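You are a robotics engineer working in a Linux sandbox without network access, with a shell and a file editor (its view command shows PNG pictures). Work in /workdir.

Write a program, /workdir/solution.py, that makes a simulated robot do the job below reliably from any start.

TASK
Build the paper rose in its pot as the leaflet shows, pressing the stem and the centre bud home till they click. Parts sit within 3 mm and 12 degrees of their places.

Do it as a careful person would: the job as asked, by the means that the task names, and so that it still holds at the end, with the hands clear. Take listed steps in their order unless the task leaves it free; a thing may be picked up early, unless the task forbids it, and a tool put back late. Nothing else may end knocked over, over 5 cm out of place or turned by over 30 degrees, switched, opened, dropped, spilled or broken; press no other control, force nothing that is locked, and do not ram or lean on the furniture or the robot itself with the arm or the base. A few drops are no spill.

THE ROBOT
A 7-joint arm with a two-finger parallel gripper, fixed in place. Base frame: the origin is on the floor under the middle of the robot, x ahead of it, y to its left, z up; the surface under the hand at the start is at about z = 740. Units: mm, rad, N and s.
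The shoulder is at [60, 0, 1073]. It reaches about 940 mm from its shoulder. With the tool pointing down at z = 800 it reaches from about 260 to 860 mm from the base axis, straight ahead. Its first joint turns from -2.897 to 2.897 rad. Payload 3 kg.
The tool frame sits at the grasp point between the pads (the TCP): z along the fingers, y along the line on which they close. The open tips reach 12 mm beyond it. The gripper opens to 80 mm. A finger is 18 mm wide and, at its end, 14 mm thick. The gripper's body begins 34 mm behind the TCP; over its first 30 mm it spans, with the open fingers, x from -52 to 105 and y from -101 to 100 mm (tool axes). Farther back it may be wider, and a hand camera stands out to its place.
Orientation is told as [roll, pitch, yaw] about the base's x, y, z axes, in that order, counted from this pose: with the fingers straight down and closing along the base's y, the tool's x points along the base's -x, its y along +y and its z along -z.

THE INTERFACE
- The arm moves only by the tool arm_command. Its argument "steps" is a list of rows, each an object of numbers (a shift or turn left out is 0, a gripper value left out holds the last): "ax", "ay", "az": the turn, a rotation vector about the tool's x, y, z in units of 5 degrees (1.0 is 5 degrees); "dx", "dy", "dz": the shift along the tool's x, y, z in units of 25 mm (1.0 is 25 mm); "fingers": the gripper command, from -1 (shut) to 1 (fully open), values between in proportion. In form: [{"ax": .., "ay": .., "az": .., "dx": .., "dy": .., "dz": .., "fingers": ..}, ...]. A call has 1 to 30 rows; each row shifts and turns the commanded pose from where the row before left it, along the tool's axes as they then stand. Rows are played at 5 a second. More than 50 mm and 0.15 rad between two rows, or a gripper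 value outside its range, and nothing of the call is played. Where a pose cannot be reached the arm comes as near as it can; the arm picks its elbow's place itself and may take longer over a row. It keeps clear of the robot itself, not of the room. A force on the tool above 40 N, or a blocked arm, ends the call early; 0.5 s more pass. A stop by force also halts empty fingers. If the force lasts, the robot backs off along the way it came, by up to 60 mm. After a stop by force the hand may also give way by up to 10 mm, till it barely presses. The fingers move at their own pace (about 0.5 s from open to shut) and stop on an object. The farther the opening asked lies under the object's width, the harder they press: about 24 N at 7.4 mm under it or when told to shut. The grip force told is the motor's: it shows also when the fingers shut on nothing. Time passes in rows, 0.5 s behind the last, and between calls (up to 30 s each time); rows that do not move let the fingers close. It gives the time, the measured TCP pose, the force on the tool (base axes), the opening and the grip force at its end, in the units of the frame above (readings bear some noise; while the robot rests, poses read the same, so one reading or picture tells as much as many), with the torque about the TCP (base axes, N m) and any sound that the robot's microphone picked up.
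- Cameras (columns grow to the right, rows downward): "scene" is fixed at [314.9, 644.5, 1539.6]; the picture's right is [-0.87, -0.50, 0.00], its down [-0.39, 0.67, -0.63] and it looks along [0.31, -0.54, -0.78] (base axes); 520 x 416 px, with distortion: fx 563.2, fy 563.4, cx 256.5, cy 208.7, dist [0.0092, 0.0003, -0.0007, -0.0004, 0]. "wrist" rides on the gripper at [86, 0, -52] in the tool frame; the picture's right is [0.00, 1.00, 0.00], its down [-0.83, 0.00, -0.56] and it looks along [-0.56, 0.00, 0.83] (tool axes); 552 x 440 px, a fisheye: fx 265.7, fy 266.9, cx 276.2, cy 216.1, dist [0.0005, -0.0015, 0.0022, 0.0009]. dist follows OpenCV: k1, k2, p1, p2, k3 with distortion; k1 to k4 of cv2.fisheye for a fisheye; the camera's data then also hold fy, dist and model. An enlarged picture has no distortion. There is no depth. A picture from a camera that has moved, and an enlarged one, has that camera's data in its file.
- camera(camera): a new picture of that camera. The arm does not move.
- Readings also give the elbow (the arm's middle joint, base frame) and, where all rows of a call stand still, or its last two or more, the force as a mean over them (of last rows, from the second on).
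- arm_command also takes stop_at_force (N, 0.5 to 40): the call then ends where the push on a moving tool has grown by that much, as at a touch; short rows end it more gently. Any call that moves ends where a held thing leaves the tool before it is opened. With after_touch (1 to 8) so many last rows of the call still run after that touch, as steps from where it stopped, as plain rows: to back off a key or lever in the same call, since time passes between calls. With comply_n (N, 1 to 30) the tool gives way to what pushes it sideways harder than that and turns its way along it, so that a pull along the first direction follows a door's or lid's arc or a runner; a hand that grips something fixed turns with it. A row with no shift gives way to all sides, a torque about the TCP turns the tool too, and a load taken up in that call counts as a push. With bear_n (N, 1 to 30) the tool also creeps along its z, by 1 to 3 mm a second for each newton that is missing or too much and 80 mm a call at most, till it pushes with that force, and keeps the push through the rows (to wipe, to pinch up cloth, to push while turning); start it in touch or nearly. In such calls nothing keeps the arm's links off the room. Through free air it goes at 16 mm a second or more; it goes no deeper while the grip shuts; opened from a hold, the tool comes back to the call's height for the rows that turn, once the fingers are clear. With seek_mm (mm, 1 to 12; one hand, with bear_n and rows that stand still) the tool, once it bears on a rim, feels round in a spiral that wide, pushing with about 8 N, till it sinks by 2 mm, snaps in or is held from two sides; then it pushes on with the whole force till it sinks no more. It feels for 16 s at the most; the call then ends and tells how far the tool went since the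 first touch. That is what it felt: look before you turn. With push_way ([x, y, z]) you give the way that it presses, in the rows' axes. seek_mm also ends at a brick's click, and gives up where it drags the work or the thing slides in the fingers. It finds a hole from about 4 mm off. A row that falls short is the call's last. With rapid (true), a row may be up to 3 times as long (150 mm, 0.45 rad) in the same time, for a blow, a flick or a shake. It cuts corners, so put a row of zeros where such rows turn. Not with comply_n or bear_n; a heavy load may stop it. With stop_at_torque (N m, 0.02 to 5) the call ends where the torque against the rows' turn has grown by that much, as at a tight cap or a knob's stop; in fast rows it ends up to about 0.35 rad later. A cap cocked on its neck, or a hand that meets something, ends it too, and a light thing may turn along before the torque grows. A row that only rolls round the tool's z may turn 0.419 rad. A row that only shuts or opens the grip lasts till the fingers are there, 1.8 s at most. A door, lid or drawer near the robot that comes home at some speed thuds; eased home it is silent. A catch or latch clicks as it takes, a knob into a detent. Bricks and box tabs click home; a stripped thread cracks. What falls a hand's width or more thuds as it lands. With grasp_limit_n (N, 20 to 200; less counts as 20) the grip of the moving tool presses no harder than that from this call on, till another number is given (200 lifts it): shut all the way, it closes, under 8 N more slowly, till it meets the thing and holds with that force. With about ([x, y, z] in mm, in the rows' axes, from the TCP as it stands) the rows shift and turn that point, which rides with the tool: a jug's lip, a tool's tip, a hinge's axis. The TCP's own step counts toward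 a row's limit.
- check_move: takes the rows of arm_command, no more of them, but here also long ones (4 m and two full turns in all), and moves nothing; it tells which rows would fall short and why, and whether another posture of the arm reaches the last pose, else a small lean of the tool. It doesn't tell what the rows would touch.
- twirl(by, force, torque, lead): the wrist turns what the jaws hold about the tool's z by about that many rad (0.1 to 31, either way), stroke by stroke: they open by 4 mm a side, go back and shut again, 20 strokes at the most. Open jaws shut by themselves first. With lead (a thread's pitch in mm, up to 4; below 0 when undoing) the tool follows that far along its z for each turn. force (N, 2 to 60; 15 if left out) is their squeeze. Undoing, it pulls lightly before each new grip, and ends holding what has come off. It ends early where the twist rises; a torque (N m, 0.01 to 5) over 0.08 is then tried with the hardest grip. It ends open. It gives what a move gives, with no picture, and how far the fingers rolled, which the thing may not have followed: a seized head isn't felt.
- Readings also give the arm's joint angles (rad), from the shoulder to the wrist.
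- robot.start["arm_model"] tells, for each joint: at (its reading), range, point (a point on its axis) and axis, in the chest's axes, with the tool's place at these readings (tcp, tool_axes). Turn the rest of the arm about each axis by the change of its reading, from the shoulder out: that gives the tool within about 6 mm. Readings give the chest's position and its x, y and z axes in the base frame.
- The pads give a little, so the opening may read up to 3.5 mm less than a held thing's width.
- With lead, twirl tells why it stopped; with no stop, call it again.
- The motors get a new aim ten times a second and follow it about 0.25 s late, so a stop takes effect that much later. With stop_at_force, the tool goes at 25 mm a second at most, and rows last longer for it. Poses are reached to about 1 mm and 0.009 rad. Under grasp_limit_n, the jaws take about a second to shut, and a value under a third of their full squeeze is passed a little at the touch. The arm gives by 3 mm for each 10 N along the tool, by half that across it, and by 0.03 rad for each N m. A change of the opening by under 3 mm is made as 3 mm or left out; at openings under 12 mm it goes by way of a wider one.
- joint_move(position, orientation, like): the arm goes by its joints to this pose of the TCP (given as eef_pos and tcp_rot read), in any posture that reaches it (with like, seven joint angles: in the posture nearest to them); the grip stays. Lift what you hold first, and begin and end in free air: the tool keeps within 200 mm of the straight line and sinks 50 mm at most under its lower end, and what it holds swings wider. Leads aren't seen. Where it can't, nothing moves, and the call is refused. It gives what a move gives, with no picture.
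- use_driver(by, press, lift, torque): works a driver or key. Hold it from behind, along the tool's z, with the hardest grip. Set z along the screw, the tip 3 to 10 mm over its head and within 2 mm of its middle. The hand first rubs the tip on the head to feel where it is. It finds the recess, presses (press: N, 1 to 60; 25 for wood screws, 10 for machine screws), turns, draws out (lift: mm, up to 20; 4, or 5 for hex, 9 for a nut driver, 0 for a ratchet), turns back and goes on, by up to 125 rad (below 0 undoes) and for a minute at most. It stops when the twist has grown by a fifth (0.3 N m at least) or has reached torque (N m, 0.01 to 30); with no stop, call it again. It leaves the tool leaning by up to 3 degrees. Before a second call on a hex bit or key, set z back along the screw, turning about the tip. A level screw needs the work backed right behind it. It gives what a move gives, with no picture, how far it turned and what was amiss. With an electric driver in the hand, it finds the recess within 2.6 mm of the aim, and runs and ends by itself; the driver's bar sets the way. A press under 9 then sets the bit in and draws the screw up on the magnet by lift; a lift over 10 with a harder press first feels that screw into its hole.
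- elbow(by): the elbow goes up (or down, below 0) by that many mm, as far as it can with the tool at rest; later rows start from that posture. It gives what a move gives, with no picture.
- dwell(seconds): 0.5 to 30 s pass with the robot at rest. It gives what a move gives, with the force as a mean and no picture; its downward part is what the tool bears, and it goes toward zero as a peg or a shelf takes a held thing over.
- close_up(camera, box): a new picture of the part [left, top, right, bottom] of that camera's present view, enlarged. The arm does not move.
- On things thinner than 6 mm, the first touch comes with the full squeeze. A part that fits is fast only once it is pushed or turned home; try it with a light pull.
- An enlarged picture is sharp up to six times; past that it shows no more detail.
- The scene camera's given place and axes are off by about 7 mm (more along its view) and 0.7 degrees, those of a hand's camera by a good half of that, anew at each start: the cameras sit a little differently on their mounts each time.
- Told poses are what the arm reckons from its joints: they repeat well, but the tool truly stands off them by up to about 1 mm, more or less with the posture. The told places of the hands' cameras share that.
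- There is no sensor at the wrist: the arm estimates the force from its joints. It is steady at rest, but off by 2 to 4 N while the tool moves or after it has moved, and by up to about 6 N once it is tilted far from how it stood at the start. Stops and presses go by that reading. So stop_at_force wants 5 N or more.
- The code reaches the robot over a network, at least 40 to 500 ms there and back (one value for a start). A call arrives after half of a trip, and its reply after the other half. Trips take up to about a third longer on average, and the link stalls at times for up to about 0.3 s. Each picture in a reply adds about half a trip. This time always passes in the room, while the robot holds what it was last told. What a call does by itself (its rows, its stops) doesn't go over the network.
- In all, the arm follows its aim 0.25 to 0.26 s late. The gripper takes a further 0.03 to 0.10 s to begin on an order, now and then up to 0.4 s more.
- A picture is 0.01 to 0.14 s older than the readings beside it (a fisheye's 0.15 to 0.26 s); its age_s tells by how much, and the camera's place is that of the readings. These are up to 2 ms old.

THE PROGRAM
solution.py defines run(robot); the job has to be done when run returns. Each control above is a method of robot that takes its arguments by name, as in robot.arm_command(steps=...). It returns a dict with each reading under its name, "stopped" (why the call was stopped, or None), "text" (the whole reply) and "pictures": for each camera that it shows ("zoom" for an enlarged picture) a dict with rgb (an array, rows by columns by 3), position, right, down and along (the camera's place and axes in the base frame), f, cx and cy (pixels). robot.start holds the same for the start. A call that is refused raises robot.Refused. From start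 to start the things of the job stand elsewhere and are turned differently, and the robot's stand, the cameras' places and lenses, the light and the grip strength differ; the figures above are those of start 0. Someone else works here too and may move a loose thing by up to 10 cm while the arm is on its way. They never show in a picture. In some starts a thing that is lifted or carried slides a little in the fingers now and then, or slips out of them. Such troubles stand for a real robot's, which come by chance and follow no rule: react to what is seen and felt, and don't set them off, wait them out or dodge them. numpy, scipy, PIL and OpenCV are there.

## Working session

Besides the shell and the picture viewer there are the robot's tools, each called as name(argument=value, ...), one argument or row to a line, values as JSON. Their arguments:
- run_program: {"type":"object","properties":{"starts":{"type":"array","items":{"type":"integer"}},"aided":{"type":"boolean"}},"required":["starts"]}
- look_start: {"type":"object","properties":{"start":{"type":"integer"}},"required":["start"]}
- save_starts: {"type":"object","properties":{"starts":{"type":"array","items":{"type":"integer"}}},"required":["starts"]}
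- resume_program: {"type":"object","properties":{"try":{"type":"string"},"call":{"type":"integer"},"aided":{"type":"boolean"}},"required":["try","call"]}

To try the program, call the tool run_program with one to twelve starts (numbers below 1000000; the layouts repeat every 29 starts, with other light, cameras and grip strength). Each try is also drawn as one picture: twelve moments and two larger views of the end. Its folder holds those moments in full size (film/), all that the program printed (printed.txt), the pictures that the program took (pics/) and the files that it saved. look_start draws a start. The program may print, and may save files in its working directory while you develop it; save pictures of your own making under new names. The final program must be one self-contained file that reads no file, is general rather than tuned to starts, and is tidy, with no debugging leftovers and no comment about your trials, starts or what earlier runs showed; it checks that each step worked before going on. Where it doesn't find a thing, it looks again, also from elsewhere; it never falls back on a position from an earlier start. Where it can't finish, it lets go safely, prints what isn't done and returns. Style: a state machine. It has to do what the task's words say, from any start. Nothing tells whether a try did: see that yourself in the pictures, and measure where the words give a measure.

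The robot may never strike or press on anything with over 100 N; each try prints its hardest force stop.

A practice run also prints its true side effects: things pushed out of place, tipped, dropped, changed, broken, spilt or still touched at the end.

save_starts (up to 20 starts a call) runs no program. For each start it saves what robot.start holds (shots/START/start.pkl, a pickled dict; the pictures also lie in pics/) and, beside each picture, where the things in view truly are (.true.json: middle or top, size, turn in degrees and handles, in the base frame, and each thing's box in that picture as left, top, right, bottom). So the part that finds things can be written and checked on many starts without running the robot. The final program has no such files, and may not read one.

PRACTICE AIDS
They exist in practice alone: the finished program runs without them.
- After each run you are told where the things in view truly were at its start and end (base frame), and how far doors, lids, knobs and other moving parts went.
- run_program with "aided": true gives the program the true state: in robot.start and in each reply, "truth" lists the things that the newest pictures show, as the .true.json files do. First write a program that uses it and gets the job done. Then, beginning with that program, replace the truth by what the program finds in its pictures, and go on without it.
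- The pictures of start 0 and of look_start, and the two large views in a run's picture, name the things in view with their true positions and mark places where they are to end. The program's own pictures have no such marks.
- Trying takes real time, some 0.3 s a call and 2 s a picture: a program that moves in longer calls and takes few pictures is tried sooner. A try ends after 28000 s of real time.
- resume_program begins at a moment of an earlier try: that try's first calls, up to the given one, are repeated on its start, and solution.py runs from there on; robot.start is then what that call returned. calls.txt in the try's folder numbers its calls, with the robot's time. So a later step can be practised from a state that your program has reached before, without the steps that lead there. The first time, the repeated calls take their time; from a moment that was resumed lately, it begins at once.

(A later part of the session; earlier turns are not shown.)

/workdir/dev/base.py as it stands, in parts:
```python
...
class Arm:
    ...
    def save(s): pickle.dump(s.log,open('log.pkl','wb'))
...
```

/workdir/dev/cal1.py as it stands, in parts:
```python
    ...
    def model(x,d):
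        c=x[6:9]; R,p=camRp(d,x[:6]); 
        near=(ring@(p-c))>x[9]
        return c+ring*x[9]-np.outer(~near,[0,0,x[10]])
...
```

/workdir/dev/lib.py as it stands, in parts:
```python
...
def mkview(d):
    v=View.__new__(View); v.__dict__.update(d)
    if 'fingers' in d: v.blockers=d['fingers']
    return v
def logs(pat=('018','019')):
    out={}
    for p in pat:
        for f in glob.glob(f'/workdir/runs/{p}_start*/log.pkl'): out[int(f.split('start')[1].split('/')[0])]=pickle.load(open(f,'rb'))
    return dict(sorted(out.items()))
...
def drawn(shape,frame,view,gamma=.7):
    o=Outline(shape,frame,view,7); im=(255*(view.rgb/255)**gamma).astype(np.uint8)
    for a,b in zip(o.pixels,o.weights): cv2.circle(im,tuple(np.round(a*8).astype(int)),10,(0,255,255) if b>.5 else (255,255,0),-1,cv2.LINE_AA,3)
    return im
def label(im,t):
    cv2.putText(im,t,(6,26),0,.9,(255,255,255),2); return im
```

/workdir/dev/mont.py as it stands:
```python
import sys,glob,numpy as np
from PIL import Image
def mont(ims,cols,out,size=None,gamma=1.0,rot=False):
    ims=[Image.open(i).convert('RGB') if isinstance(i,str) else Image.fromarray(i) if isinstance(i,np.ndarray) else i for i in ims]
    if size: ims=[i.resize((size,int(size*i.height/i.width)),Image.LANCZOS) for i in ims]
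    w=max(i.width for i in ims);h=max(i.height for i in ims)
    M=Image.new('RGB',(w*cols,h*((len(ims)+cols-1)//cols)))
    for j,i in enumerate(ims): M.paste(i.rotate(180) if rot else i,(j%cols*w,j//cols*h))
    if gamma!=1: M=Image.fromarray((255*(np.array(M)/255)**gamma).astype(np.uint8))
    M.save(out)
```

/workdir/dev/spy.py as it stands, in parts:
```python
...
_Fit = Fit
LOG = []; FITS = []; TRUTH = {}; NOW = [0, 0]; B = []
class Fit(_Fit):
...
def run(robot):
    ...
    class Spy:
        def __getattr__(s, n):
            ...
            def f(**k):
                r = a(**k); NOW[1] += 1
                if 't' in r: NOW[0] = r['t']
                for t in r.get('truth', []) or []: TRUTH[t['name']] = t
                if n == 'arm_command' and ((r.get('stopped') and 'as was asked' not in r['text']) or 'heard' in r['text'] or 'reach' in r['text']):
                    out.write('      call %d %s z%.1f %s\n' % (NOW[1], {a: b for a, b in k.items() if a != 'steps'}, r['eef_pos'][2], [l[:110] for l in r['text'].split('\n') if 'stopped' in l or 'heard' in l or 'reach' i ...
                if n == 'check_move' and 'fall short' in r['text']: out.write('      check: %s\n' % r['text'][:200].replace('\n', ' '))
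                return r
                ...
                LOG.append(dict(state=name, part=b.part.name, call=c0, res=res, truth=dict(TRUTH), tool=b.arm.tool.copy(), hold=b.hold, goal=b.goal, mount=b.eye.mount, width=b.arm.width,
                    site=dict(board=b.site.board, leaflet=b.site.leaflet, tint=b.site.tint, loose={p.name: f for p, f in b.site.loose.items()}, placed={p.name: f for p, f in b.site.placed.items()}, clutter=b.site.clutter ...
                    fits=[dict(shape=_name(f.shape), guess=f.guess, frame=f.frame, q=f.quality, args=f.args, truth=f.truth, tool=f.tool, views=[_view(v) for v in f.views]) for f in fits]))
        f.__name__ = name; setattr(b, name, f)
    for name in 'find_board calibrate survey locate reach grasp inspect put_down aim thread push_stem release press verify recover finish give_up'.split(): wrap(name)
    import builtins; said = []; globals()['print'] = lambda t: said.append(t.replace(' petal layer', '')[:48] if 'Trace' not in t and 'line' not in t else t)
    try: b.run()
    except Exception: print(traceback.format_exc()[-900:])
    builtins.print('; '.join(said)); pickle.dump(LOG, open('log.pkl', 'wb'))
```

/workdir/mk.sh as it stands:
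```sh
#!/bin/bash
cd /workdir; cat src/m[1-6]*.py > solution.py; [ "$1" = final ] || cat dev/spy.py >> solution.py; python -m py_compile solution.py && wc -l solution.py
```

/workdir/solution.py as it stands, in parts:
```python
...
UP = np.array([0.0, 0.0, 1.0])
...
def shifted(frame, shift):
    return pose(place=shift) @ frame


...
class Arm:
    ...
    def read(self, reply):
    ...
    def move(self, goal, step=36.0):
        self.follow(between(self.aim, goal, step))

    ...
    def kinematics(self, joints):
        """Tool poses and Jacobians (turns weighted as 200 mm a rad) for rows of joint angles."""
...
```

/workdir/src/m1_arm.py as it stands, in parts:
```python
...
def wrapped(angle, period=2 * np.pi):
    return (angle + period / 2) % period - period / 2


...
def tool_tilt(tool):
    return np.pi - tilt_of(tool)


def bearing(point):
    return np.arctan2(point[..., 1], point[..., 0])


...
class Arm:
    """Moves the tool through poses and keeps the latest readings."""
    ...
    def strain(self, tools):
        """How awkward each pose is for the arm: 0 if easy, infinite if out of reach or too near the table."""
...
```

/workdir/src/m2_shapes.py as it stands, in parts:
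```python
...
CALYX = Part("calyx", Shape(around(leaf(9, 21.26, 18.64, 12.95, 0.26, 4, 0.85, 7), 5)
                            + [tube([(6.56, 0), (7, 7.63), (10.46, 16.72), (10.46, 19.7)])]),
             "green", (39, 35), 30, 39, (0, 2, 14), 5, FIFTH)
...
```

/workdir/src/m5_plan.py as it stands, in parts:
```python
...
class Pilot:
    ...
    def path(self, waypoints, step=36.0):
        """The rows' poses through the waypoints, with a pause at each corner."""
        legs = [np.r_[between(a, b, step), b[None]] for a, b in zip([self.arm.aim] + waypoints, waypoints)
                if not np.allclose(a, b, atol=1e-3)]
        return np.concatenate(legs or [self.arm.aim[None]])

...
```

```bash
cd /workdir && python -c "
from PIL import Image
a=[Image.open('runs/023_start10/film/'+n) for n in ('05_166s.png','06_209s.png')]
print(a[0].size)
w,h=a[0].size
m=Image.new('RGB',(2*w,h));[m.paste(x,(i*w,0)) for i,x in enumerate(a)];m.save('/tmp/m.png')"; cd dev; cat > /tmp/a.py <<'E'
import sys; sys.path.insert(0,'/workdir/dev')
from lib import *
class Rb: start=pickle.load(open('/workdir/shots/0/start.pkl','rb'))
arm=Arm(Rb)
print(arm.model['range'])
for s,L in logs(('021','022','023')).items():
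    for e in L:
        if e['state'] in('thread',) and tool_tilt(e['tool'])>rad(45):
            t=e['tool']; c=arm.strain(t[None]); 
            print(s,e['part'][:4],t[:3,3].round(),'tilt%.0f'%np.degrees(tool_tilt(t)),'dir%.0f'%np.degrees(wrapped(bearing(t[:3,2])-bearing(t[:3,3]))),'xz%.2f'%t[2,0],c.round(1),arm.dbg[0].round(),arm.dbg[1].round(2),e['res'][:20])
E
python /tmp/a.py
```

```text
(640, 400)
[[-2.86234  2.86234]
 [-1.72788  1.72788]
 [-2.86234  2.86234]
 [ 0.10472  3.03687]
 [-2.86234  2.86234]
 [-0.57596  3.12414]
 [-3.64774  2.07694]]
0 cent [654. 184. 899.] tilt65 dir43 xz-0.91 [0.9] [312.] [[ 0.1   0.41  0.06  2.17  1.92  0.82 -2.56]] 
2 cent [434. 628. 899.] tilt60 dir28 xz-0.86 [1.9] [321.] [[ 0.92  0.62  0.12  1.76  2.11  0.4  -2.48]] 
4 cent [655.  36. 898.] tilt66 dir44 xz-0.91 [0.8] [311.] [[-0.16  0.36  0.05  2.24  1.91  0.88 -2.57]] 
5 cent [702. 181. 895.] tilt92 dir46 xz-1.00 [1.] [229.] [[-0.03  0.66  0.07  2.    2.05  1.33 -2.74]] 
6 cent [701.  84. 901.] tilt64 dir40 xz-0.90 [1.] [315.] [[-0.05  0.45  0.07  2.09  1.94  0.75 -2.44]] 
8 red  [509. 561. 895.] tilt47 dir88 xz0.73 [0.5] [330.] [[0.7  0.8  0.03 1.41 0.87 1.18 1.04]] 
8 cent [507. 555. 898.] tilt58 dir43 xz-0.85 [1.2] [317.] [[ 0.75  0.59  0.08  1.83  1.73  0.6  -2.28]] 
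10 leaf [653.  83. 861.] tilt74 dir48 xz-0.96 [0.8] [254.] [[-0.15  0.52  0.05  2.19  1.92  1.09 -2.74]] SETBACK a move ended
10 leaf [651.  84. 870.] tilt74 dir30 xz-0.96 [1.1] [269.] [[-0.08  0.43  0.07  2.3   2.35  0.96 -2.87]] SETBACK a move ended
10 leaf [650.  83. 868.] tilt74 dir30 xz-0.96 [1.1] [266.] [[-0.08  0.43  0.07  2.3   2.34  0.96 -2.86]] SETBACK a move ended
12 cent [803. 136. 900.] tilt60 dir42 xz-0.87 [1.2] [309.] [[ 0.03  0.7   0.08  1.66  1.65  0.64 -2.19]] 
13 cent [472. 589. 902.] tilt50 dir44 xz-0.76 [1.1] [325.] [[ 0.85  0.59  0.07  1.8   1.48  0.52 -2.11]] 
14 cent [506. 557. 900.] tilt64 dir40 xz-0.90 [1.3] [310.] [[ 0.74  0.59  0.09  1.85  1.94  0.65 -2.44]] 
15 cent [704. 185. 898.] tilt63 dir39 xz-0.89 [1.1] [315.] [[ 0.12  0.49  0.08  2.    1.93  0.69 -2.5 ]] 
16 cent [436. 625. 897.] tilt92 dir33 xz-1.00 [1.5] [233.] [[ 0.79  0.71  0.1   1.89  2.41  1.15 -2.84]] 
```

View /tmp/m.png

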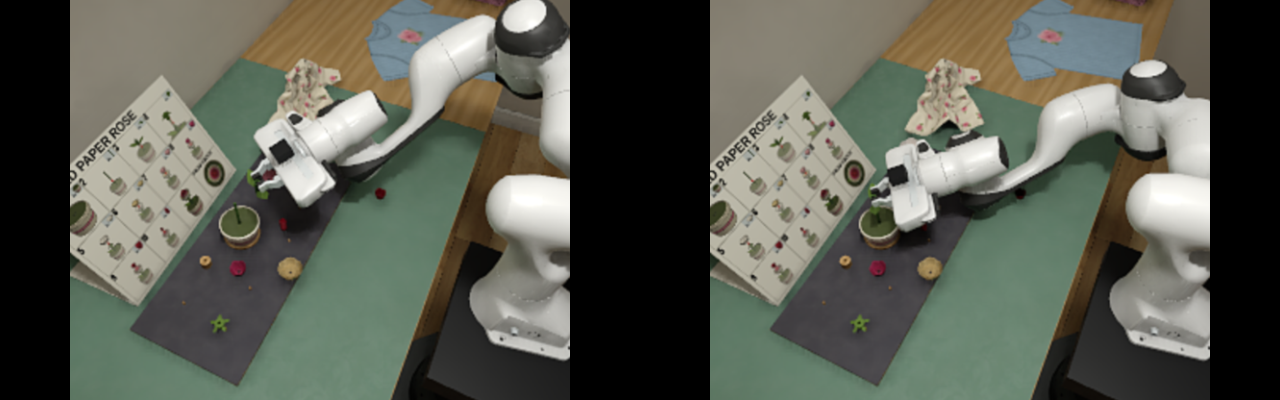

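```bash
cd /workdir && cat src/m[1-6]*.py > solution.py && cat >> solution.py <<'E'

def run(robot):
    np.set_printoptions(suppress=True, linewidth=200, precision=2)
    import pickle
    s = dict(robot.start)
    if 'arm_model' not in s:
        print('no model', list(s))
        return
    arm = Arm(robot)
    def show(t):
        tool, _, pts = arm.kinematics(arm.joints[None])
        print(t, arm.joints, 'z', (pts[0, :, 2] - 740).round(), 'tcp', arm.tool[:3, 3].round(), 'tilt', np.degrees(tool_tilt(arm.tool)).round(), 'elbow', pts[0,3].round())
    show('start')
    r = arm.read(robot.elbow(by=300)); print(r['text'][:200]); show('elbow')
    for k in range(3):
        arm.move(shifted(arm.aim, 25 * UP)); show('up')
        arm.move(shifted(arm.aim, -25 * UP)); show('down')
    r = arm.read(robot.elbow(by=300)); show('elbow')
    for k in range(2):
        arm.move(shifted(arm.aim, 25 * UP), 1); show('up')
        arm.move(shifted(arm.aim, -25 * UP), 1); show('down')
E
```

```text
(no output)
```

resume_program(
  try="023_start10",
  call=171,
  aided=true,
)

```text
start 10: the program ran to its end; ended at 203 s after 12 calls; force stops 0; side effects: pr leaves is still touched; picture: runs/024_start10/film.png
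truly, at the start (base frame, mm): leaf sprig middle [460.0, 247.0, 752.0], turned -105.0 degrees; green calyx middle [577.0, 305.0, 759.0], turned 157.0 degrees; white petal layer middle [722.0, -173.0, 760.0], turned 152.0 degrees; cream petal layer middle [506.0, 132.0, 760.0], turned 116.0 degrees; pale pink petal layer middle [681.0, -81.0, 760.0], turned -132.0 degrees; deep pink petal layer middle [611.0, 180.0, 760.0], turned 151.0 degrees; red petal layer middle [403.0, -158.0, 751.0], turned 92.0 degrees; rose stem middle [687.0, 195.0, 798.0], turned -90.0 degrees; centre bud middle [578.0, 27.0, 757.0], turned 126.0 degrees; plaster-filled flower pot middle [657.0, 90.0, 774.0], turned -90.0 degrees; rose project board middle [617.0, 90.0, 754.0], turned -90.0 degrees; rose leaflet middle [868.0, 135.0, 873.0], turned -88.0 degrees
truly, at the end (base frame, mm): leaf sprig middle [657.0, 90.0, 915.0], turned 145.0 degrees; green calyx middle [577.0, 305.0, 759.0], turned 157.0 degrees; cream petal layer middle [506.0, 132.0, 760.0], turned 116.0 degrees; deep pink petal layer middle [611.0, 180.0, 760.0], turned 151.0 degrees; red petal layer middle [403.0, -158.0, 751.0], turned 92.0 degrees; rose stem middle [657.0, 90.0, 824.0], turned -122.0 degrees; centre bud middle [580.0, 29.0, 757.0], turned 42.0 degrees; plaster-filled flower pot middle [657.0, 90.0, 774.0], turned -90.0 degrees; rose project board middle [617.0, 90.0, 754.0], turned -90.0 degrees; rose leaflet middle [868.0, 135.0, 873.0], turned -88.0 degrees
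start [ 2.   -1.35 -2.03  1.83 -2.51 -0.4   0.91] z [333. 333. 403. 367. 194. 194. 217.] tcp [652.  82. 930.] tilt 74.0 elbow [ 258. -258. 1107.]
t: 174.2
eef_pos: [651.9, 82.6, 930.6]
tcp_rot: [-0.028, -1.302, 0.988]
force: [-0.3, 1.2, -0.3]
moment: [0.54, 0.07, 0.12]
width: 12.7
grip_force: 17.3
joint angles: [2.103, -1.15, -2.248, 1.932, -1.
elbow [ 2.1  -1.15 -2.25  1.93 -1.93 -0.55  0.44] z [333. 333. 462. 415. 169. 169. 217.] tcp [652.  83. 931.] tilt 75.0 elbow [ 273. -234. 1155.]
up [ 2.06 -1.13 -2.18  1.93 -2.02 -0.52  0.56] z [333. 333. 467. 424. 199. 199. 242.] tcp [652.  83. 955.] tilt 74.0 elbow [ 264. -238. 1164.]
down [ 2.05 -1.23 -2.16  1.9  -2.11 -0.48  0.56] z [333. 333. 439. 395. 174. 174. 217.] tcp [652.  83. 931.] tilt 75.0 elbow [ 265. -247. 1135.]
up [ 2.04 -1.17 -2.15  1.92 -2.09 -0.49  0.6 ] z [333. 333. 457. 415. 199. 199. 241.] tcp [652.  82. 955.] tilt 75.0 elbow [ 261. -244. 1155.]
down [ 2.05 -1.23 -2.17  1.9  -2.09 -0.48  0.55] z [333. 333. 439. 395. 172. 172. 216.] tcp [652.  83. 930.] tilt 75.0 elbow [ 265. -247. 1135.]
up [ 2.04 -1.16 -2.15  1.92 -2.08 -0.49  0.6 ] z [333. 333. 459. 417. 200. 200. 242.] tcp [652.  82. 955.] tilt 75.0 elbow [ 262. -243. 1157.]
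down [ 2.05 -1.23 -2.17  1.9  -2.09 -0.48  0.55] z [333. 333. 440. 396. 172. 172. 217.] tcp [652.  83. 931.] tilt 75.0 elbow [ 265. -246. 1136.]
elbow [ 2.1  -1.15 -2.25  1.93 -1.93 -0.55  0.44] z [333. 333. 461. 414. 168. 168. 217.] tcp [652.  83. 930.] tilt 75.0 elbow [ 272. -235. 1154.]
up [ 2.04 -1.17 -2.14  1.92 -2.09 -0.49  0.61] z [333. 333. 457. 416. 202. 202. 243.] tcp [652.  82. 957.] tilt 75.0 elbow [ 261. -244. 1156.]
down [ 2.05 -1.23 -2.17  1.9  -2.1  -0.48  0.56] z [333. 333. 439. 395. 173. 173. 217.] tcp [652.  83. 931.] tilt 75.0 elbow [ 265. -247. 1135.]
up [ 2.04 -1.16 -2.15  1.92 -2.08 -0.49  0.6 ] z [333. 333. 459. 417. 201. 201. 243.] tcp [652.  82. 956.] tilt 75.0 elbow [ 261. -243. 1157.]
down [ 2.05 -1.23 -2.17  1.9  -2.09 -0.48  0.55] z [333. 333. 440. 396. 173. 173. 217.] tcp [652.  82. 930.] tilt 75.0 elbow [ 265. -246. 1136.]
```

```bash
cd /workdir && python - <<'E'
s=open('dev/spy.py').read()
s=s.replace("                if 't' in r: NOW[0] = r['t']\n","                if 't' in r: NOW[0] = r['t']\n                if 'joint angles' in r: JOINTS.append((NOW[1], r['joint angles'], r['eef_pos'], r['tcp_rot']))\n")
s=s.replace("LOG = []; FITS","JOINTS = []; LOG = []; FITS")
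s=s.replace("pickle.dump(LOG, open('log.pkl', 'wb'))","pickle.dump(LOG, open('log.pkl', 'wb')); pickle.dump(JOINTS, open('joints.pkl', 'wb'))")
open('dev/spy.py','w').write(s)
E
./mk.sh
```

```text
1823 solution.py
```

run_program(
  starts=[9,10,11,14,16,20],
  aided=true,
)

```text
start 9: the program ran to its end; ended at 601 s after 530 calls; force stops 0; side effects: none; picture: runs/025_start9/film.png
truly, at the start (base frame, mm): leaf sprig middle [749.0, 388.0, 764.0], turned -175.0 degrees; green calyx middle [493.0, 262.0, 750.0], turned -112.0 degrees; white petal layer middle [758.0, -63.0, 760.0], turned -28.0 degrees; cream petal layer middle [550.0, 402.0, 760.0], turned 101.0 degrees; pale pink petal layer middle [683.0, -122.0, 760.0], turned 1.0 degrees; deep pink petal layer middle [591.0, 82.0, 760.0], turned -46.0 degrees; red petal layer middle [657.0, 276.0, 760.0], turned 37.0 degrees; rose stem middle [737.0, 245.0, 798.0], turned -90.0 degrees; centre bud middle [627.0, 140.0, 757.0], turned 77.0 degrees
truly, at the end (base frame, mm): leaf sprig middle [707.0, 140.0, 814.0], turned 89.0 degrees; green calyx middle [705.0, 140.0, 839.0], turned -165.0 degrees; white petal layer middle [707.0, 140.0, 860.0], turned -18.0 degrees; cream petal layer middle [550.0, 402.0, 760.0], turned 101.0 degrees; pale pink petal layer middle [683.0, -122.0, 760.0], turned 1.0 degrees; deep pink petal layer middle [591.0, 82.0, 760.0], turned -46.0 degrees; red petal layer middle [657.0, 276.0, 760.0], turned 37.0 degrees; centre bud middle [630.0, 140.0, 757.0], turned -9.0 degrees; plaster-filled flower pot middle [707.0, 140.0, 774.0], turned -90.0 degrees; rose leaflet middle [955.0, 104.0, 873.0], turned -91.0 degrees; rose project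 board middle [667.0, 140.0, 754.0], turned -90.0 degrees
white: it is not to be seen in its place; white: it is not where it was expected; white: it is not where it was expected; white: it is not where it was expected; white: it is not where it was expected; white: it is not where it was expected; white: it is not where it was expected; white: it is not where it was expected; white: it is not where it was expected; Not done: white, cream, pale pink, deep pink, re

start 10: the program ran to its end; ended at 994 s after 963 calls; force stops 0; side effects: none; picture: runs/025_start10/film.png
truly, at the start (base frame, mm): leaf sprig middle [460.0, 247.0, 752.0], turned -105.0 degrees; green calyx middle [577.0, 305.0, 759.0], turned 157.0 degrees; white petal layer middle [722.0, -173.0, 760.0], turned 152.0 degrees; cream petal layer middle [506.0, 132.0, 760.0], turned 116.0 degrees; pale pink petal layer middle [681.0, -81.0, 760.0], turned -132.0 degrees; deep pink petal layer middle [611.0, 180.0, 760.0], turned 151.0 degrees; red petal layer middle [403.0, -158.0, 751.0], turned 92.0 degrees; rose stem middle [687.0, 195.0, 798.0], turned -90.0 degrees; centre bud middle [578.0, 27.0, 757.0], turned 126.0 degrees; plaster-filled flower pot middle [657.0, 90.0, 774.0], turned -90.0 degrees; rose project board middle [617.0, 90.0, 754.0], turned -90.0 degrees; rose leaflet middle [868.0, 135.0, 873.0], turned -88.0 degrees
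truly, at the end (base frame, mm): leaf sprig middle [657.0, 90.0, 814.0], turned 91.0 degrees; white petal layer middle [657.0, 90.0, 860.0], turned -89.0 degrees; cream petal layer middle [657.0, 90.0, 863.0], turned 125.0 degrees; pale pink petal layer middle [657.0, 90.0, 866.0], turned -161.0 degrees; deep pink petal layer middle [657.0, 90.0, 869.0], turned -89.0 degrees; red petal layer middle [657.0, 90.0, 872.0], turned 127.0 degrees; centre bud middle [657.0, 90.0, 880.0], turned -149.0 degrees; rose leaflet middle [868.0, 135.0, 873.0], turned -88.0 degrees; plaster-filled flower pot middle [657.0, 90.0, 774.0], turned -90.0 degrees; rose project board middle [617.0, 90.0, 754.0], turned -90.0 degrees
leaf sprig: a move ended early: stopped in row 1; leaf sprig: a move ended early: out of reach; leaf sprig: a move ended early: out of reach; calyx: a move ended early: stopped in row 5: the; calyx: a move ended early: stopped in row 8: the; white: it has moved; deep pink: it has turned in the hand; The rose is built.

start 11: the program ran to its end; ended at 998 s after 824 calls; force stops 0; side effects: none; picture: runs/025_start11/film.png
truly, at the start (base frame, mm): leaf sprig middle [593.0, 198.0, 764.0], turned -46.0 degrees; green calyx middle [591.0, -52.0, 759.0], turned -173.0 degrees; white petal layer middle [714.0, -151.0, 760.0], turned -170.0 degrees; cream petal layer middle [579.0, 301.0, 757.0], turned -79.0 degrees; pale pink petal layer middle [825.0, -8.0, 760.0], turned 81.0 degrees; deep pink petal layer middle [525.0, -39.0, 751.0], turned 109.0 degrees; red petal layer middle [820.0, 190.0, 760.0], turned 27.0 degrees; rose stem middle [787.0, 195.0, 798.0], turned -90.0 degrees; centre bud middle [691.0, 42.0, 757.0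], turned 5.0 degrees
truly, at the end (base frame, mm): leaf sprig middle [757.0, 90.0, 814.0], turned -90.0 degrees; green calyx middle [758.0, 92.0, 839.0], turned 55.0 degrees; white petal layer middle [757.0, 90.0, 860.0], turned 55.0 degrees; cream petal layer middle [757.0, 90.0, 863.0], turned 126.0 degrees; pale pink petal layer middle [757.0, 90.0, 866.0], turned 125.0 degrees; deep pink petal layer middle [757.0, 90.0, 869.0], turned 125.0 degrees; red petal layer middle [757.0, 90.0, 872.0], turned -18.0 degrees; centre bud middle [757.0, 90.0, 880.0], turned -144.0 degrees; floral cloth middle [844.0, -425.0, 766.0], its own corners [[887.0, -470.0, 740.0], [797.0, -564.0, 759.0], [712.0, -345.0, 740.0], [859.0, -243.0, 740.0]], 29% lying open; plaster-filled flower pot middle [757.0, 90.0, 774.0], turned -90.0 degrees; rose project board middle [717.0, 90.0, 754.0], turned -90.0 degrees
centre bud: the fingers did not close on it as t; centre bud: it is not where it was expected; centre bud: it is not where it was expected; centre bud: it is not where it was expected; centre bud: it is not where it was expected; centre bud: no viewpoint is in reach; centre bud: no viewpoint is in reach; centre bud: it is not where it was expected; centre bud: it is not where it was expected; Not done: centre bud

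start 14: the program ran to its end; ended at 652 s after 668 calls; force stops 0; side effects: none; picture: runs/025_start14/film.png
truly, at the start (base frame, mm): leaf sprig middle [416.0, 718.0, 764.0], turned -72.0 degrees; green calyx middle [337.0, 621.0, 759.0], turned 180.0 degrees; white petal layer middle [688.0, 361.0, 760.0], turned 88.0 degrees; cream petal layer middle [312.0, 535.0, 760.0], turned -155.0 degrees; pale pink petal layer middle [600.0, 278.0, 760.0], turned -114.0 degrees; deep pink petal layer middle [477.0, 379.0, 760.0], turned -43.0 degrees; red petal layer middle [547.0, 453.0, 760.0], turned 115.0 degrees; rose stem middle [454.0, 659.0, 798.0], turned -45.0 degrees; centre bud middle [422.0, 534.0, 757.0], turned 143.0 degrees
truly, at the end (base frame, mm): leaf sprig middle [507.0, 564.0, 814.0], turned -45.0 degrees; green calyx middle [505.0, 564.0, 839.0], turned 172.0 degrees; white petal layer middle [507.0, 564.0, 860.0], turned 100.0 degrees; cream petal layer middle [507.0, 563.0, 863.0], turned 170.0 degrees; pale pink petal layer middle [507.0, 564.0, 866.0], turned -116.0 degrees; deep pink petal layer middle [507.0, 564.0, 869.0], turned -45.0 degrees; red petal layer middle [507.0, 563.0, 872.0], turned 97.0 degrees; centre bud middle [507.0, 564.0, 880.0], turned -110.0 degrees; plaster-filled flower pot middle [507.0, 564.0, 774.0], turned -45.0 degrees; rose project board middle [479.0, 535.0, 754.0], turned -45.0 degrees; rose leaflet middle [676.0, 737.0, 873.0], turned -42.0 degrees
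cream: it has moved; The rose is built.

start 16: the program ran to its end; ended at 515 s after 509 calls; force stops 0; side effects: pr calyx is still touched; picture: runs/025_start16/film.png
truly, at the start (base frame, mm): leaf sprig middle [130.0, 717.0, 764.0], turned -61.0 degrees; green calyx middle [209.0, 826.0, 759.0], turned 66.0 degrees; white petal layer middle [624.0, 456.0, 760.0], turned -60.0 degrees; cream petal layer middle [193.0, 626.0, 757.0], turned 134.0 degrees; pale pink petal layer middle [437.0, 412.0, 760.0], turned -167.0 degrees; deep pink petal layer middle [525.0, 461.0, 760.0], turned -56.0 degrees; red petal layer middle [542.0, 331.0, 760.0], turned 129.0 degrees; rose stem middle [383.0, 730.0, 798.0], turned -45.0 degrees; centre bud middle [336.0, 605.0, 757.0], turned -177.0 degrees; plaster-filled flower pot middle [436.0, 634.0, 774.0], turned -45.0 degrees; rose project board middle [408.0, 606.0, 754.0], turned -45.0 degrees
truly, at the end (base frame, mm): leaf sprig middle [167.0, 716.0, 814.0], turned -30.0 degrees; green calyx middle [493.0, 603.0, 893.0], turned 15.0 degrees; white petal layer middle [624.0, 456.0, 760.0], turned -60.0 degrees; cream petal layer middle [193.0, 626.0, 757.0], turned 134.0 degrees; pale pink petal layer middle [437.0, 412.0, 760.0], turned -167.0 degrees; deep pink petal layer middle [525.0, 461.0, 760.0], turned -55.0 degrees; red petal layer middle [542.0, 331.0, 760.0], turned 130.0 degrees; rose stem middle [167.0, 716.0, 824.0], turned -74.0 degrees; centre bud middle [336.0, 607.0, 757.0], turned 98.0 degrees; rose project board middle [408.0, 606.0, 754.0], turned -45.0 degrees; rose leaflet middle [565.0, 846.0, 873.0], turned -50.0 degrees; plaster-filled flower pot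 middle [167.0, 716.0, 774.0], turned -38.0 degrees
leaf sprig: it has moved; calyx: it is not to be seen in its place; calyx: it is not where it was expected; calyx: it is not where it was expected; calyx: the pot is not where it seemed to be; calyx: it is not where it was expected; calyx: it is not to be seen in its place; calyx: the pot is not where it seemed to be; calyx: it is not to be seen in its place; calyx: it is not where it was expected; Not done: calyx, white, cream, pale pink, deep p

start 20: the program ran to its end; ended at 510 s after 514 calls; force stops 0; side effects: none; picture: runs/025_start20/film.png
truly, at the start (base frame, mm): leaf sprig middle [460.0, 331.0, 752.0], turned -71.0 degrees; green calyx middle [542.0, 154.0, 759.0], turned -120.0 degrees; white petal layer middle [707.0, -68.0, 760.0], turned -63.0 degrees; cream petal layer middle [729.0, 242.0, 760.0], turned -91.0 degrees; pale pink petal layer middle [598.0, -118.0, 760.0], turned 92.0 degrees; deep pink petal layer middle [538.0, -47.0, 760.0], turned -84.0 degrees; red petal layer middle [612.0, 53.0, 760.0], turned 162.0 degrees; rose stem middle [687.0, 245.0, 798.0], turned -90.0 degrees; centre bud middle [588.0, 102.0, 757.0], turned 64.0 degrees; plaster-filled flower pot middle [657.0, 140.0, 774.0], turned -90.0 degrees; rose project board middle [617.0, 140.0, 754.0], turned -90.0 degrees
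truly, at the end (base frame, mm): leaf sprig middle [657.0, 141.0, 814.0], turned -162.0 degrees; green calyx middle [542.0, 154.0, 759.0], turned -120.0 degrees; white petal layer middle [707.0, -68.0, 760.0], turned -63.0 degrees; cream petal layer middle [729.0, 242.0, 760.0], turned -91.0 degrees; pale pink petal layer middle [598.0, -118.0, 760.0], turned 92.0 degrees; deep pink petal layer middle [538.0, -47.0, 760.0], turned -84.0 degrees; red petal layer middle [612.0, 53.0, 760.0], turned 162.0 degrees; rose stem middle [657.0, 140.0, 824.0], turned -107.0 degrees; centre bud middle [588.0, 102.0, 757.0], turned 64.0 degrees; plaster-filled flower pot middle [657.0, 140.0, 774.0], turned -90.0 degrees; rose project board middle [617.0, 140.0, 754.0], turned -90.0 degrees; rose leaflet middle [905.0, 119.0, 873.0], turned -92.0 degrees
leaf sprig: no grip is in reach; leaf sprig: no grip is in reach; leaf sprig: no grip is in reach; leaf sprig: no grip is in reach; leaf sprig: no grip is in reach; leaf sprig: no grip is in reach; leaf sprig: no grip is in reach; leaf sprig: no grip is in reach; leaf sprig: no grip is in reach; Not done: leaf sprig, calyx, white, cream, pale
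```

```bash
cd /workdir && sed -n 12,70p runs/025_start16/trace.txt | cut -c1-230; python - <<'E'
import pickle
L=pickle.load(open('/workdir/runs/025_start16/log.pkl','rb'))
last=None
for e in L:
    t=e['truth'].get('plaster-filled flower pot')
    if t and t['middle']!=last: print(e['call'],e['state'],e['part'],t); last=t['middle']
E
```

```text
      call 97 {'stop_at_force': 20} z866.8 ['heard: snap']
      feel False [ -1.4  -0.  -21.3]
96 t92 push_stem stem cpu0.0 w5.4 tilt-5  
97 t94 release stem cpu0.1 w13.3 tilt-5  
99 t100 verify stem cpu0.5 w13.3 tilt-0 [tip q0.96 0.0,0.4,-1.0 -0,-0,0] 
107 t105 locate centr cpu1.1 w13.3 tilt-0 [cen q0.94 -0.4,0.2,-0.1 6,-7,-0] 
115 t112 locate leaf  cpu1.1 w13.3 tilt-0 [lea q0.97 2.1,0.5,-0.0 14,-20,2] 
123 t124 reach leaf  cpu1.6 w21.2 tilt-0 [lea q0.17 1.6,0.2,-0.1 0,-0,-0] SETBACK it has moved
129 t125 recover leaf  cpu0.0 w21.2 tilt-0  
130 t138 survey leaf  cpu0.6 w21.2 tilt+15  
142 t146 locate leaf  cpu1.0 w21.2 tilt-0 [lea q0.97 -1.7,-0.2,-0.6 -24,6,-2] 
150 t152 reach leaf  cpu1.5 w21.2 tilt+5 [lea q0.95 -0.2,-0.2,-0.4 -0,0,-0] 
155 t159 grasp leaf  cpu0.1 w12.2 tilt+5 [lea q0.94 0.5,0.2,0.1 0,0,4] 
162 t160 inspect leaf  cpu0.1 w12.2 tilt+5 [lea q0.95 0.2,0.3,0.4 0,-0,5] 
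164 t167 aim leaf  cpu0.6 w12.2 tilt+5 [tip q0.96 0.0,-0.0,-0.1 0,0,0] 
      feel True [-1.  -0.1 -1.8]
      feel False [ 0.5  0.4 -8.2]
      feel False [  0.5  -0.  -64.9]
173 t195 thread leaf  cpu0.6 w12.2 tilt+4 [lea q0.94 -0.2,0.0,0.1 -0,0,0] [lea q0.93 -0.0,0.1,-0.0 -0,1,1] [lea q0.92 0.0,-0.0,-0.0 -0,-0,-0] 
198 t198 release leaf  cpu0.0 w20.2 tilt+4  
200 t203 verify leaf  cpu0.4 w20.2 tilt-0 [lea q0.94 -0.1,-0.5,-0.8 -0,0,1] 
208 t213 locate calyx cpu1.2 w20.2 tilt+15 [cal q0.97 -0.6,-0.3,-0.6 -10,19,3] 
216 t222 reach calyx cpu0.7 w47.2 tilt-20 [cal q0.98 -0.2,-0.1,-0.3 0,-0,-0] 
221 t235 grasp calyx cpu0.1 w35.6 tilt-19 [cal q0.91 -1.2,1.7,0.5 -3,-0,0] 
233 t236 inspect calyx cpu0.1 w35.6 tilt-20 [cal q0.90 -0.5,1.6,-0.0 -3,-0,0] 
235 t243 aim calyx cpu0.5 w35.3 tilt-19 [tip q0.96 0.5,-0.1,0.2 -0,0,0] 
      feel False [-0.3  0.  -8. ]
      feel False [ -0.3  -0.1 -40.6]
244 t258 thread calyx cpu0.3 w35.3 tilt-19 [cal q0.89 -0.3,0.0,0.2 -0,0,-0] [cal q0.90 -0.3,0.0,0.1 -0,-0,-0] 
257 t260 release calyx cpu0.0 w43.6 tilt-19  
259 t266 verify calyx cpu4.5 w43.2 tilt-0 [cal q0.17 -0.2,0.2,-1.4 -0,-1,-0] [cal q0.14 -0.0,-0.2,-2.9 1,-1,6] [cal q0.12 0.1,1.0,-4.2 -3,-1,-2] [cal q0.20 -0.1,-0.3,-1.2 1,-1,0] [cal q0.21 1.1,-0.6,-1.8 3,4,-4] [cal q0.20 -0.0,-1
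267 t272 recover calyx cpu0.0 w43.2 tilt-0  
268 t281 survey calyx cpu0.5 w43.2 tilt+15  
280 t293 locate calyx cpu0.2 w43.2 tilt+30  SETBACK it is not where it was expected
288 t294 recover calyx cpu0.0 w43.2 tilt+30  
289 t308 survey calyx cpu0.5 w43.2 tilt+15  
301 t319 locate calyx cpu0.2 w43.2 tilt+30  SETBACK it is not where it was expected
309 t320 recover calyx cpu0.0 w43.2 tilt+30  
310 t334 find_board calyx cpu0.6 w43.2 tilt+15  
323 t351 calibrate calyx cpu4.0 w43.2 tilt+0 [pot q0.16 2.1,-1.5,-0.1 -0,0,-0] SETBACK the pot is not where it seemed to be
343 t356 recover calyx cpu0.0 w43.2 tilt+0  
344 t378 survey calyx cpu1.5 w43.2 tilt+15  
368 t386 locate calyx cpu0.3 w43.2 tilt+0  SETBACK it is not where it was expected
376 t387 recover calyx cpu0.0 w43.2 tilt+0  
377 t408 survey calyx cpu1.3 w43.2 tilt+8  
401 t408 locate calyx cpu0.0 w43.2 tilt+8  
401 t416 verify calyx cpu4.3 w43.2 tilt+0 [cal q0.16 0.2,-0.1,0.2 1,1,-1] [cal q0.15 0.0,-0.4,0.5 1,1,2] [cal q0.14 -0.2,0.6,-2.1 -1,-1,1] [cal q0.16 -0.1,-1.0,-0.0 3,1,0] [cal q0.15 -0.2,0.0,0.1 -0,-0,-4] [cal q0.15 0.1,0.2,-0.5 
409 t421 recover calyx cpu0.0 w43.2 tilt+0  
410 t432 find_board calyx cpu0.7 w43.2 tilt-0  
423 t449 calibrate calyx cpu3.9 w43.2 tilt-0 [pot q0.15 1.9,-1.7,-0.1 -0,0,-0] SETBACK the pot is not where it seemed to be
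443 t454 recover calyx cpu0.0 w43.2 tilt-0  
444 t475 survey calyx cpu1.3 w43.2 tilt+15  
468 t475 locate calyx cpu0.0 w43.2 tilt+15  
468 t483 verify calyx cpu4.4 w43.2 tilt-0 [cal q0.15 -0.3,-0.1,0.1 0,-1,-1] [cal q0.15 -0.1,-0.3,-0.2 0,-0,2] [cal q0.14 -0.6,0.5,-2.2 -1,-3,1] [cal q0.15 0.6,0.5,-0.6 -1,1,2] [cal q0.17 0.8,0.7,-4.4 -1,2,-1] [cal q0.17 -0.2,0.4,-
476 t488 recover calyx cpu0.0 w43.2 tilt-0  
477 t508 survey calyx cpu1.3 w43.2 tilt+8  
501 t515 locate calyx cpu0.2 w43.2 tilt-15  SETBACK it is not where it was expected
509 t515 give_up calyx cpu0.0 w43.2 tilt-15  Traceback (most recent call last):
  File "<stdin>", line 6, in <module>
KeyError: 'middle'
```

View /workdir/runs/025_start16/film.png

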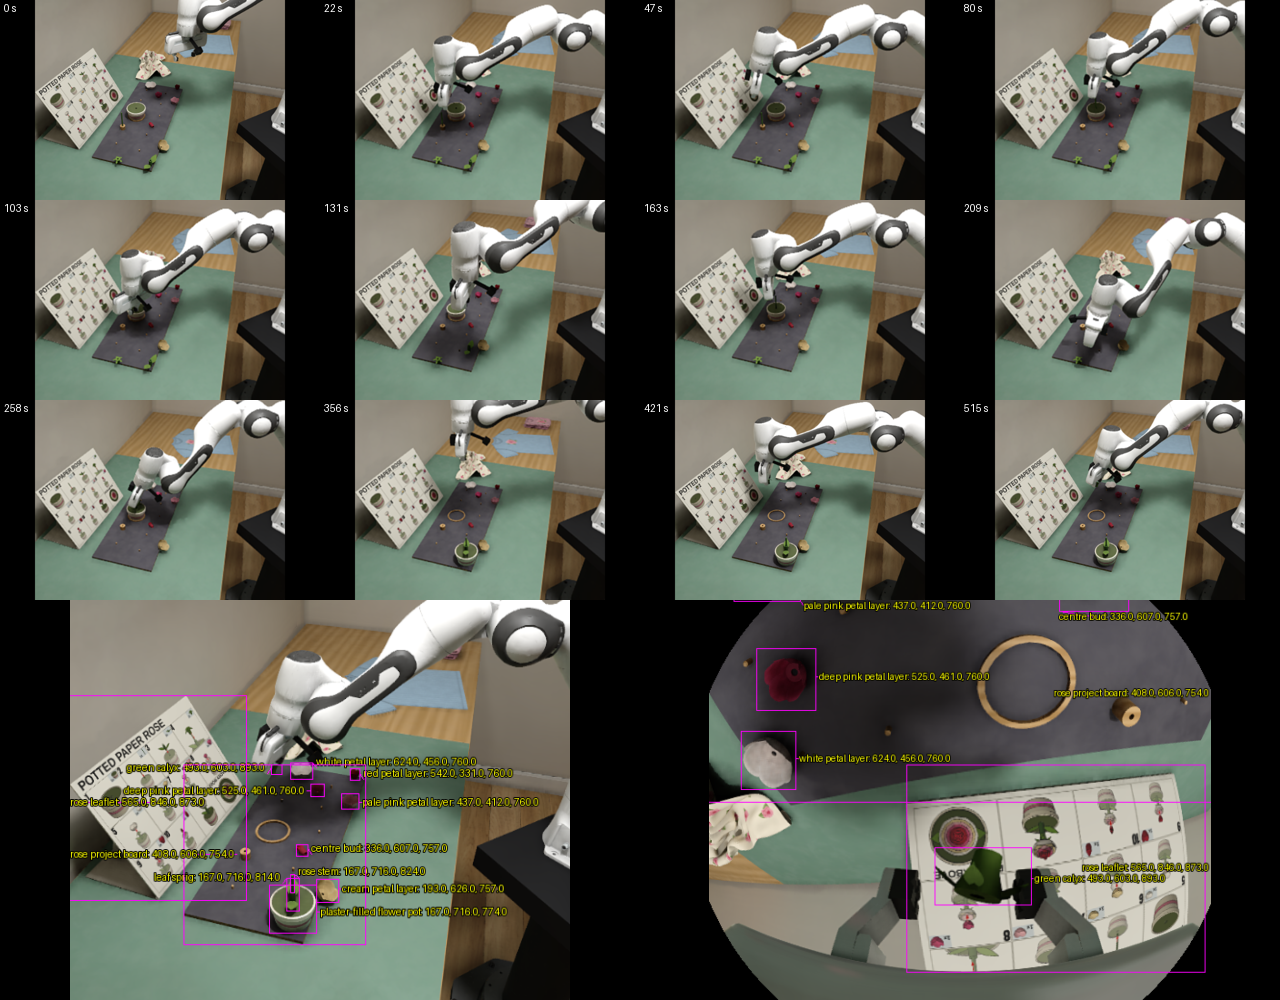

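```bash
cd /workdir/dev && cat > /tmp/a.py <<'E'
import sys; sys.path.insert(0,'/workdir/dev')
from lib import *
L=pickle.load(open('/workdir/runs/025_start16/log.pkl','rb'))
ims=[]
for e in L:
    if e['part']=='calyx' and e['state'] in('grasp','thread'):
        for f in e['fits'][-1:]:
            v=mkview(f['views'][0]); ims.append(label(drawn(CALYX.shape,f['frame'],v),e['state']))
            print(e['state'],(e['hold'])[:3].round(2), e['width'])
fs=sorted(glob.glob('/workdir/runs/025_start16/pics/2[5-8]*.png'))
print(fs)
for f in fs[1:5]: ims.append(label((255*(cv2.imread(f)[...,::-1]/255)**.7).astype(np.uint8).copy(),f[-14:]))
ims=[cv2.resize(i,(420,400)) for i in ims]
cv2.imwrite('/tmp/m.png',np.vstack([np.hstack(ims[:3]),np.hstack(ims[3:6])])[...,::-1])
for e in L:
    if e['part']=='calyx' and e['call']<290: print(e['call'],e['state'],[ (k,v) for k,v in e['truth']['green calyx'].items() if k not in('name','box')], e['tool'][:3,3].round(1))
E
python /tmp/a.py | cut -c1-300
```

```text
grasp [[-0.9  -0.3  -0.33  3.99]
 [-0.31  0.95  0.    1.78]
 [ 0.31  0.11 -0.94 18.5 ]] 35.6
thread [[-0.9  -0.29 -0.33  3.26]
 [-0.3   0.95 -0.04  4.06]
 [ 0.33  0.06 -0.94 18.6 ]] 35.3
['/workdir/runs/025_start16/pics/251_zoom.png', '/workdir/runs/025_start16/pics/263_zoom.png', '/workdir/runs/025_start16/pics/266_zoom.png', '/workdir/runs/025_start16/pics/271_zoom.png', '/workdir/runs/025_start16/pics/275_zoom.png', '/workdir/runs/025_start16/pics/280_zoom.png', '/workdir/runs/02
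208 locate [('centre', [209.0, 826.0, 759.0]), ('size', [39.0, 41.0, 20.0]), ('yaw', 66.0), ('tilt', 0), ('foot_top_z', [749.0, 769.0])] [143.6 820.8 838.3]
216 reach [('centre', [209.0, 826.0, 759.0]), ('size', [39.0, 41.0, 20.0]), ('yaw', 66.0), ('tilt', 0), ('foot_top_z', [749.0, 769.0])] [207.5 808.3 805. ]
221 grasp [('centre', [208.0, 826.0, 805.0]), ('size', [39.0, 41.0, 20.0]), ('yaw', 67.0), ('tilt', 2), ('foot_top_z', [793.0, 816.0])] [209.8 821.1 812.5]
233 inspect [('centre', [207.0, 826.0, 805.0]), ('size', [39.0, 41.0, 20.0]), ('yaw', 67.0), ('tilt', 2), ('foot_top_z', [794.0, 816.0])] [208.9 821.9 812.7]
235 aim [('centre', [499.0, 647.0, 962.0]), ('size', [39.0, 41.0, 20.0]), ('yaw', 27.0), ('tilt', 1), ('foot_top_z', [951.0, 972.0])] [497.9 641.9 969.8]
244 thread [('centre', [438.0, 635.0, 842.0]), ('size', [39.0, 41.0, 20.0]), ('yaw', 27.0), ('tilt', 1), ('foot_top_z', [832.0, 853.0])] [436.6 630.2 850.4]
257 release [('centre', [433.0, 637.0, 875.0]), ('size', [39.0, 41.0, 20.0]), ('yaw', 24.0), ('tilt', 16), ('foot_top_z', [858.0, 892.0])] [436.6 630.  888.6]
259 verify [('centre', [414.0, 703.0, 892.0]), ('size', [39.0, 41.0, 20.0]), ('yaw', 31.0), ('tilt', 20), ('foot_top_z', [873.0, 911.0])] [420.2 699.4 903.4]
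267 recover [('centre', [414.0, 703.0, 921.0]), ('size', [39.0, 41.0, 20.0]), ('yaw', 32.0), ('tilt', 24), ('foot_top_z', [901.0, 941.0])] [420.7 699.6 933.4]
268 survey [('centre', [548.0, 440.0, 1015.0]), ('size', [39.0, 41.0, 20.0]), ('yaw', 17.0), ('tilt', 39), ('foot_top_z', [995.0, 1036.0])] [ 556.   438.3 1026.5]
280 locate [('centre', [457.0, 740.0, 877.0]), ('size', [39.0, 41.0, 20.0]), ('yaw', -164.0), ('tilt', 52), ('foot_top_z', [853.0, 901.0])] [447.1 737.8 886.8]
288 recover [('centre', [456.0, 740.0, 906.0]), ('size', [39.0, 41.0, 20.0]), ('yaw', -164.0), ('tilt', 52), ('foot_top_z', [882.0, 930.0])] [446.8 737.6 916.1]
289 survey [('centre', [547.0, 438.0, 1013.0]), ('size', [39.0, 41.0, 20.0]), ('yaw', 17.0), ('tilt', 39), ('foot_top_z', [992.0, 1033.0])] [ 556.   436.5 1023.9]
```

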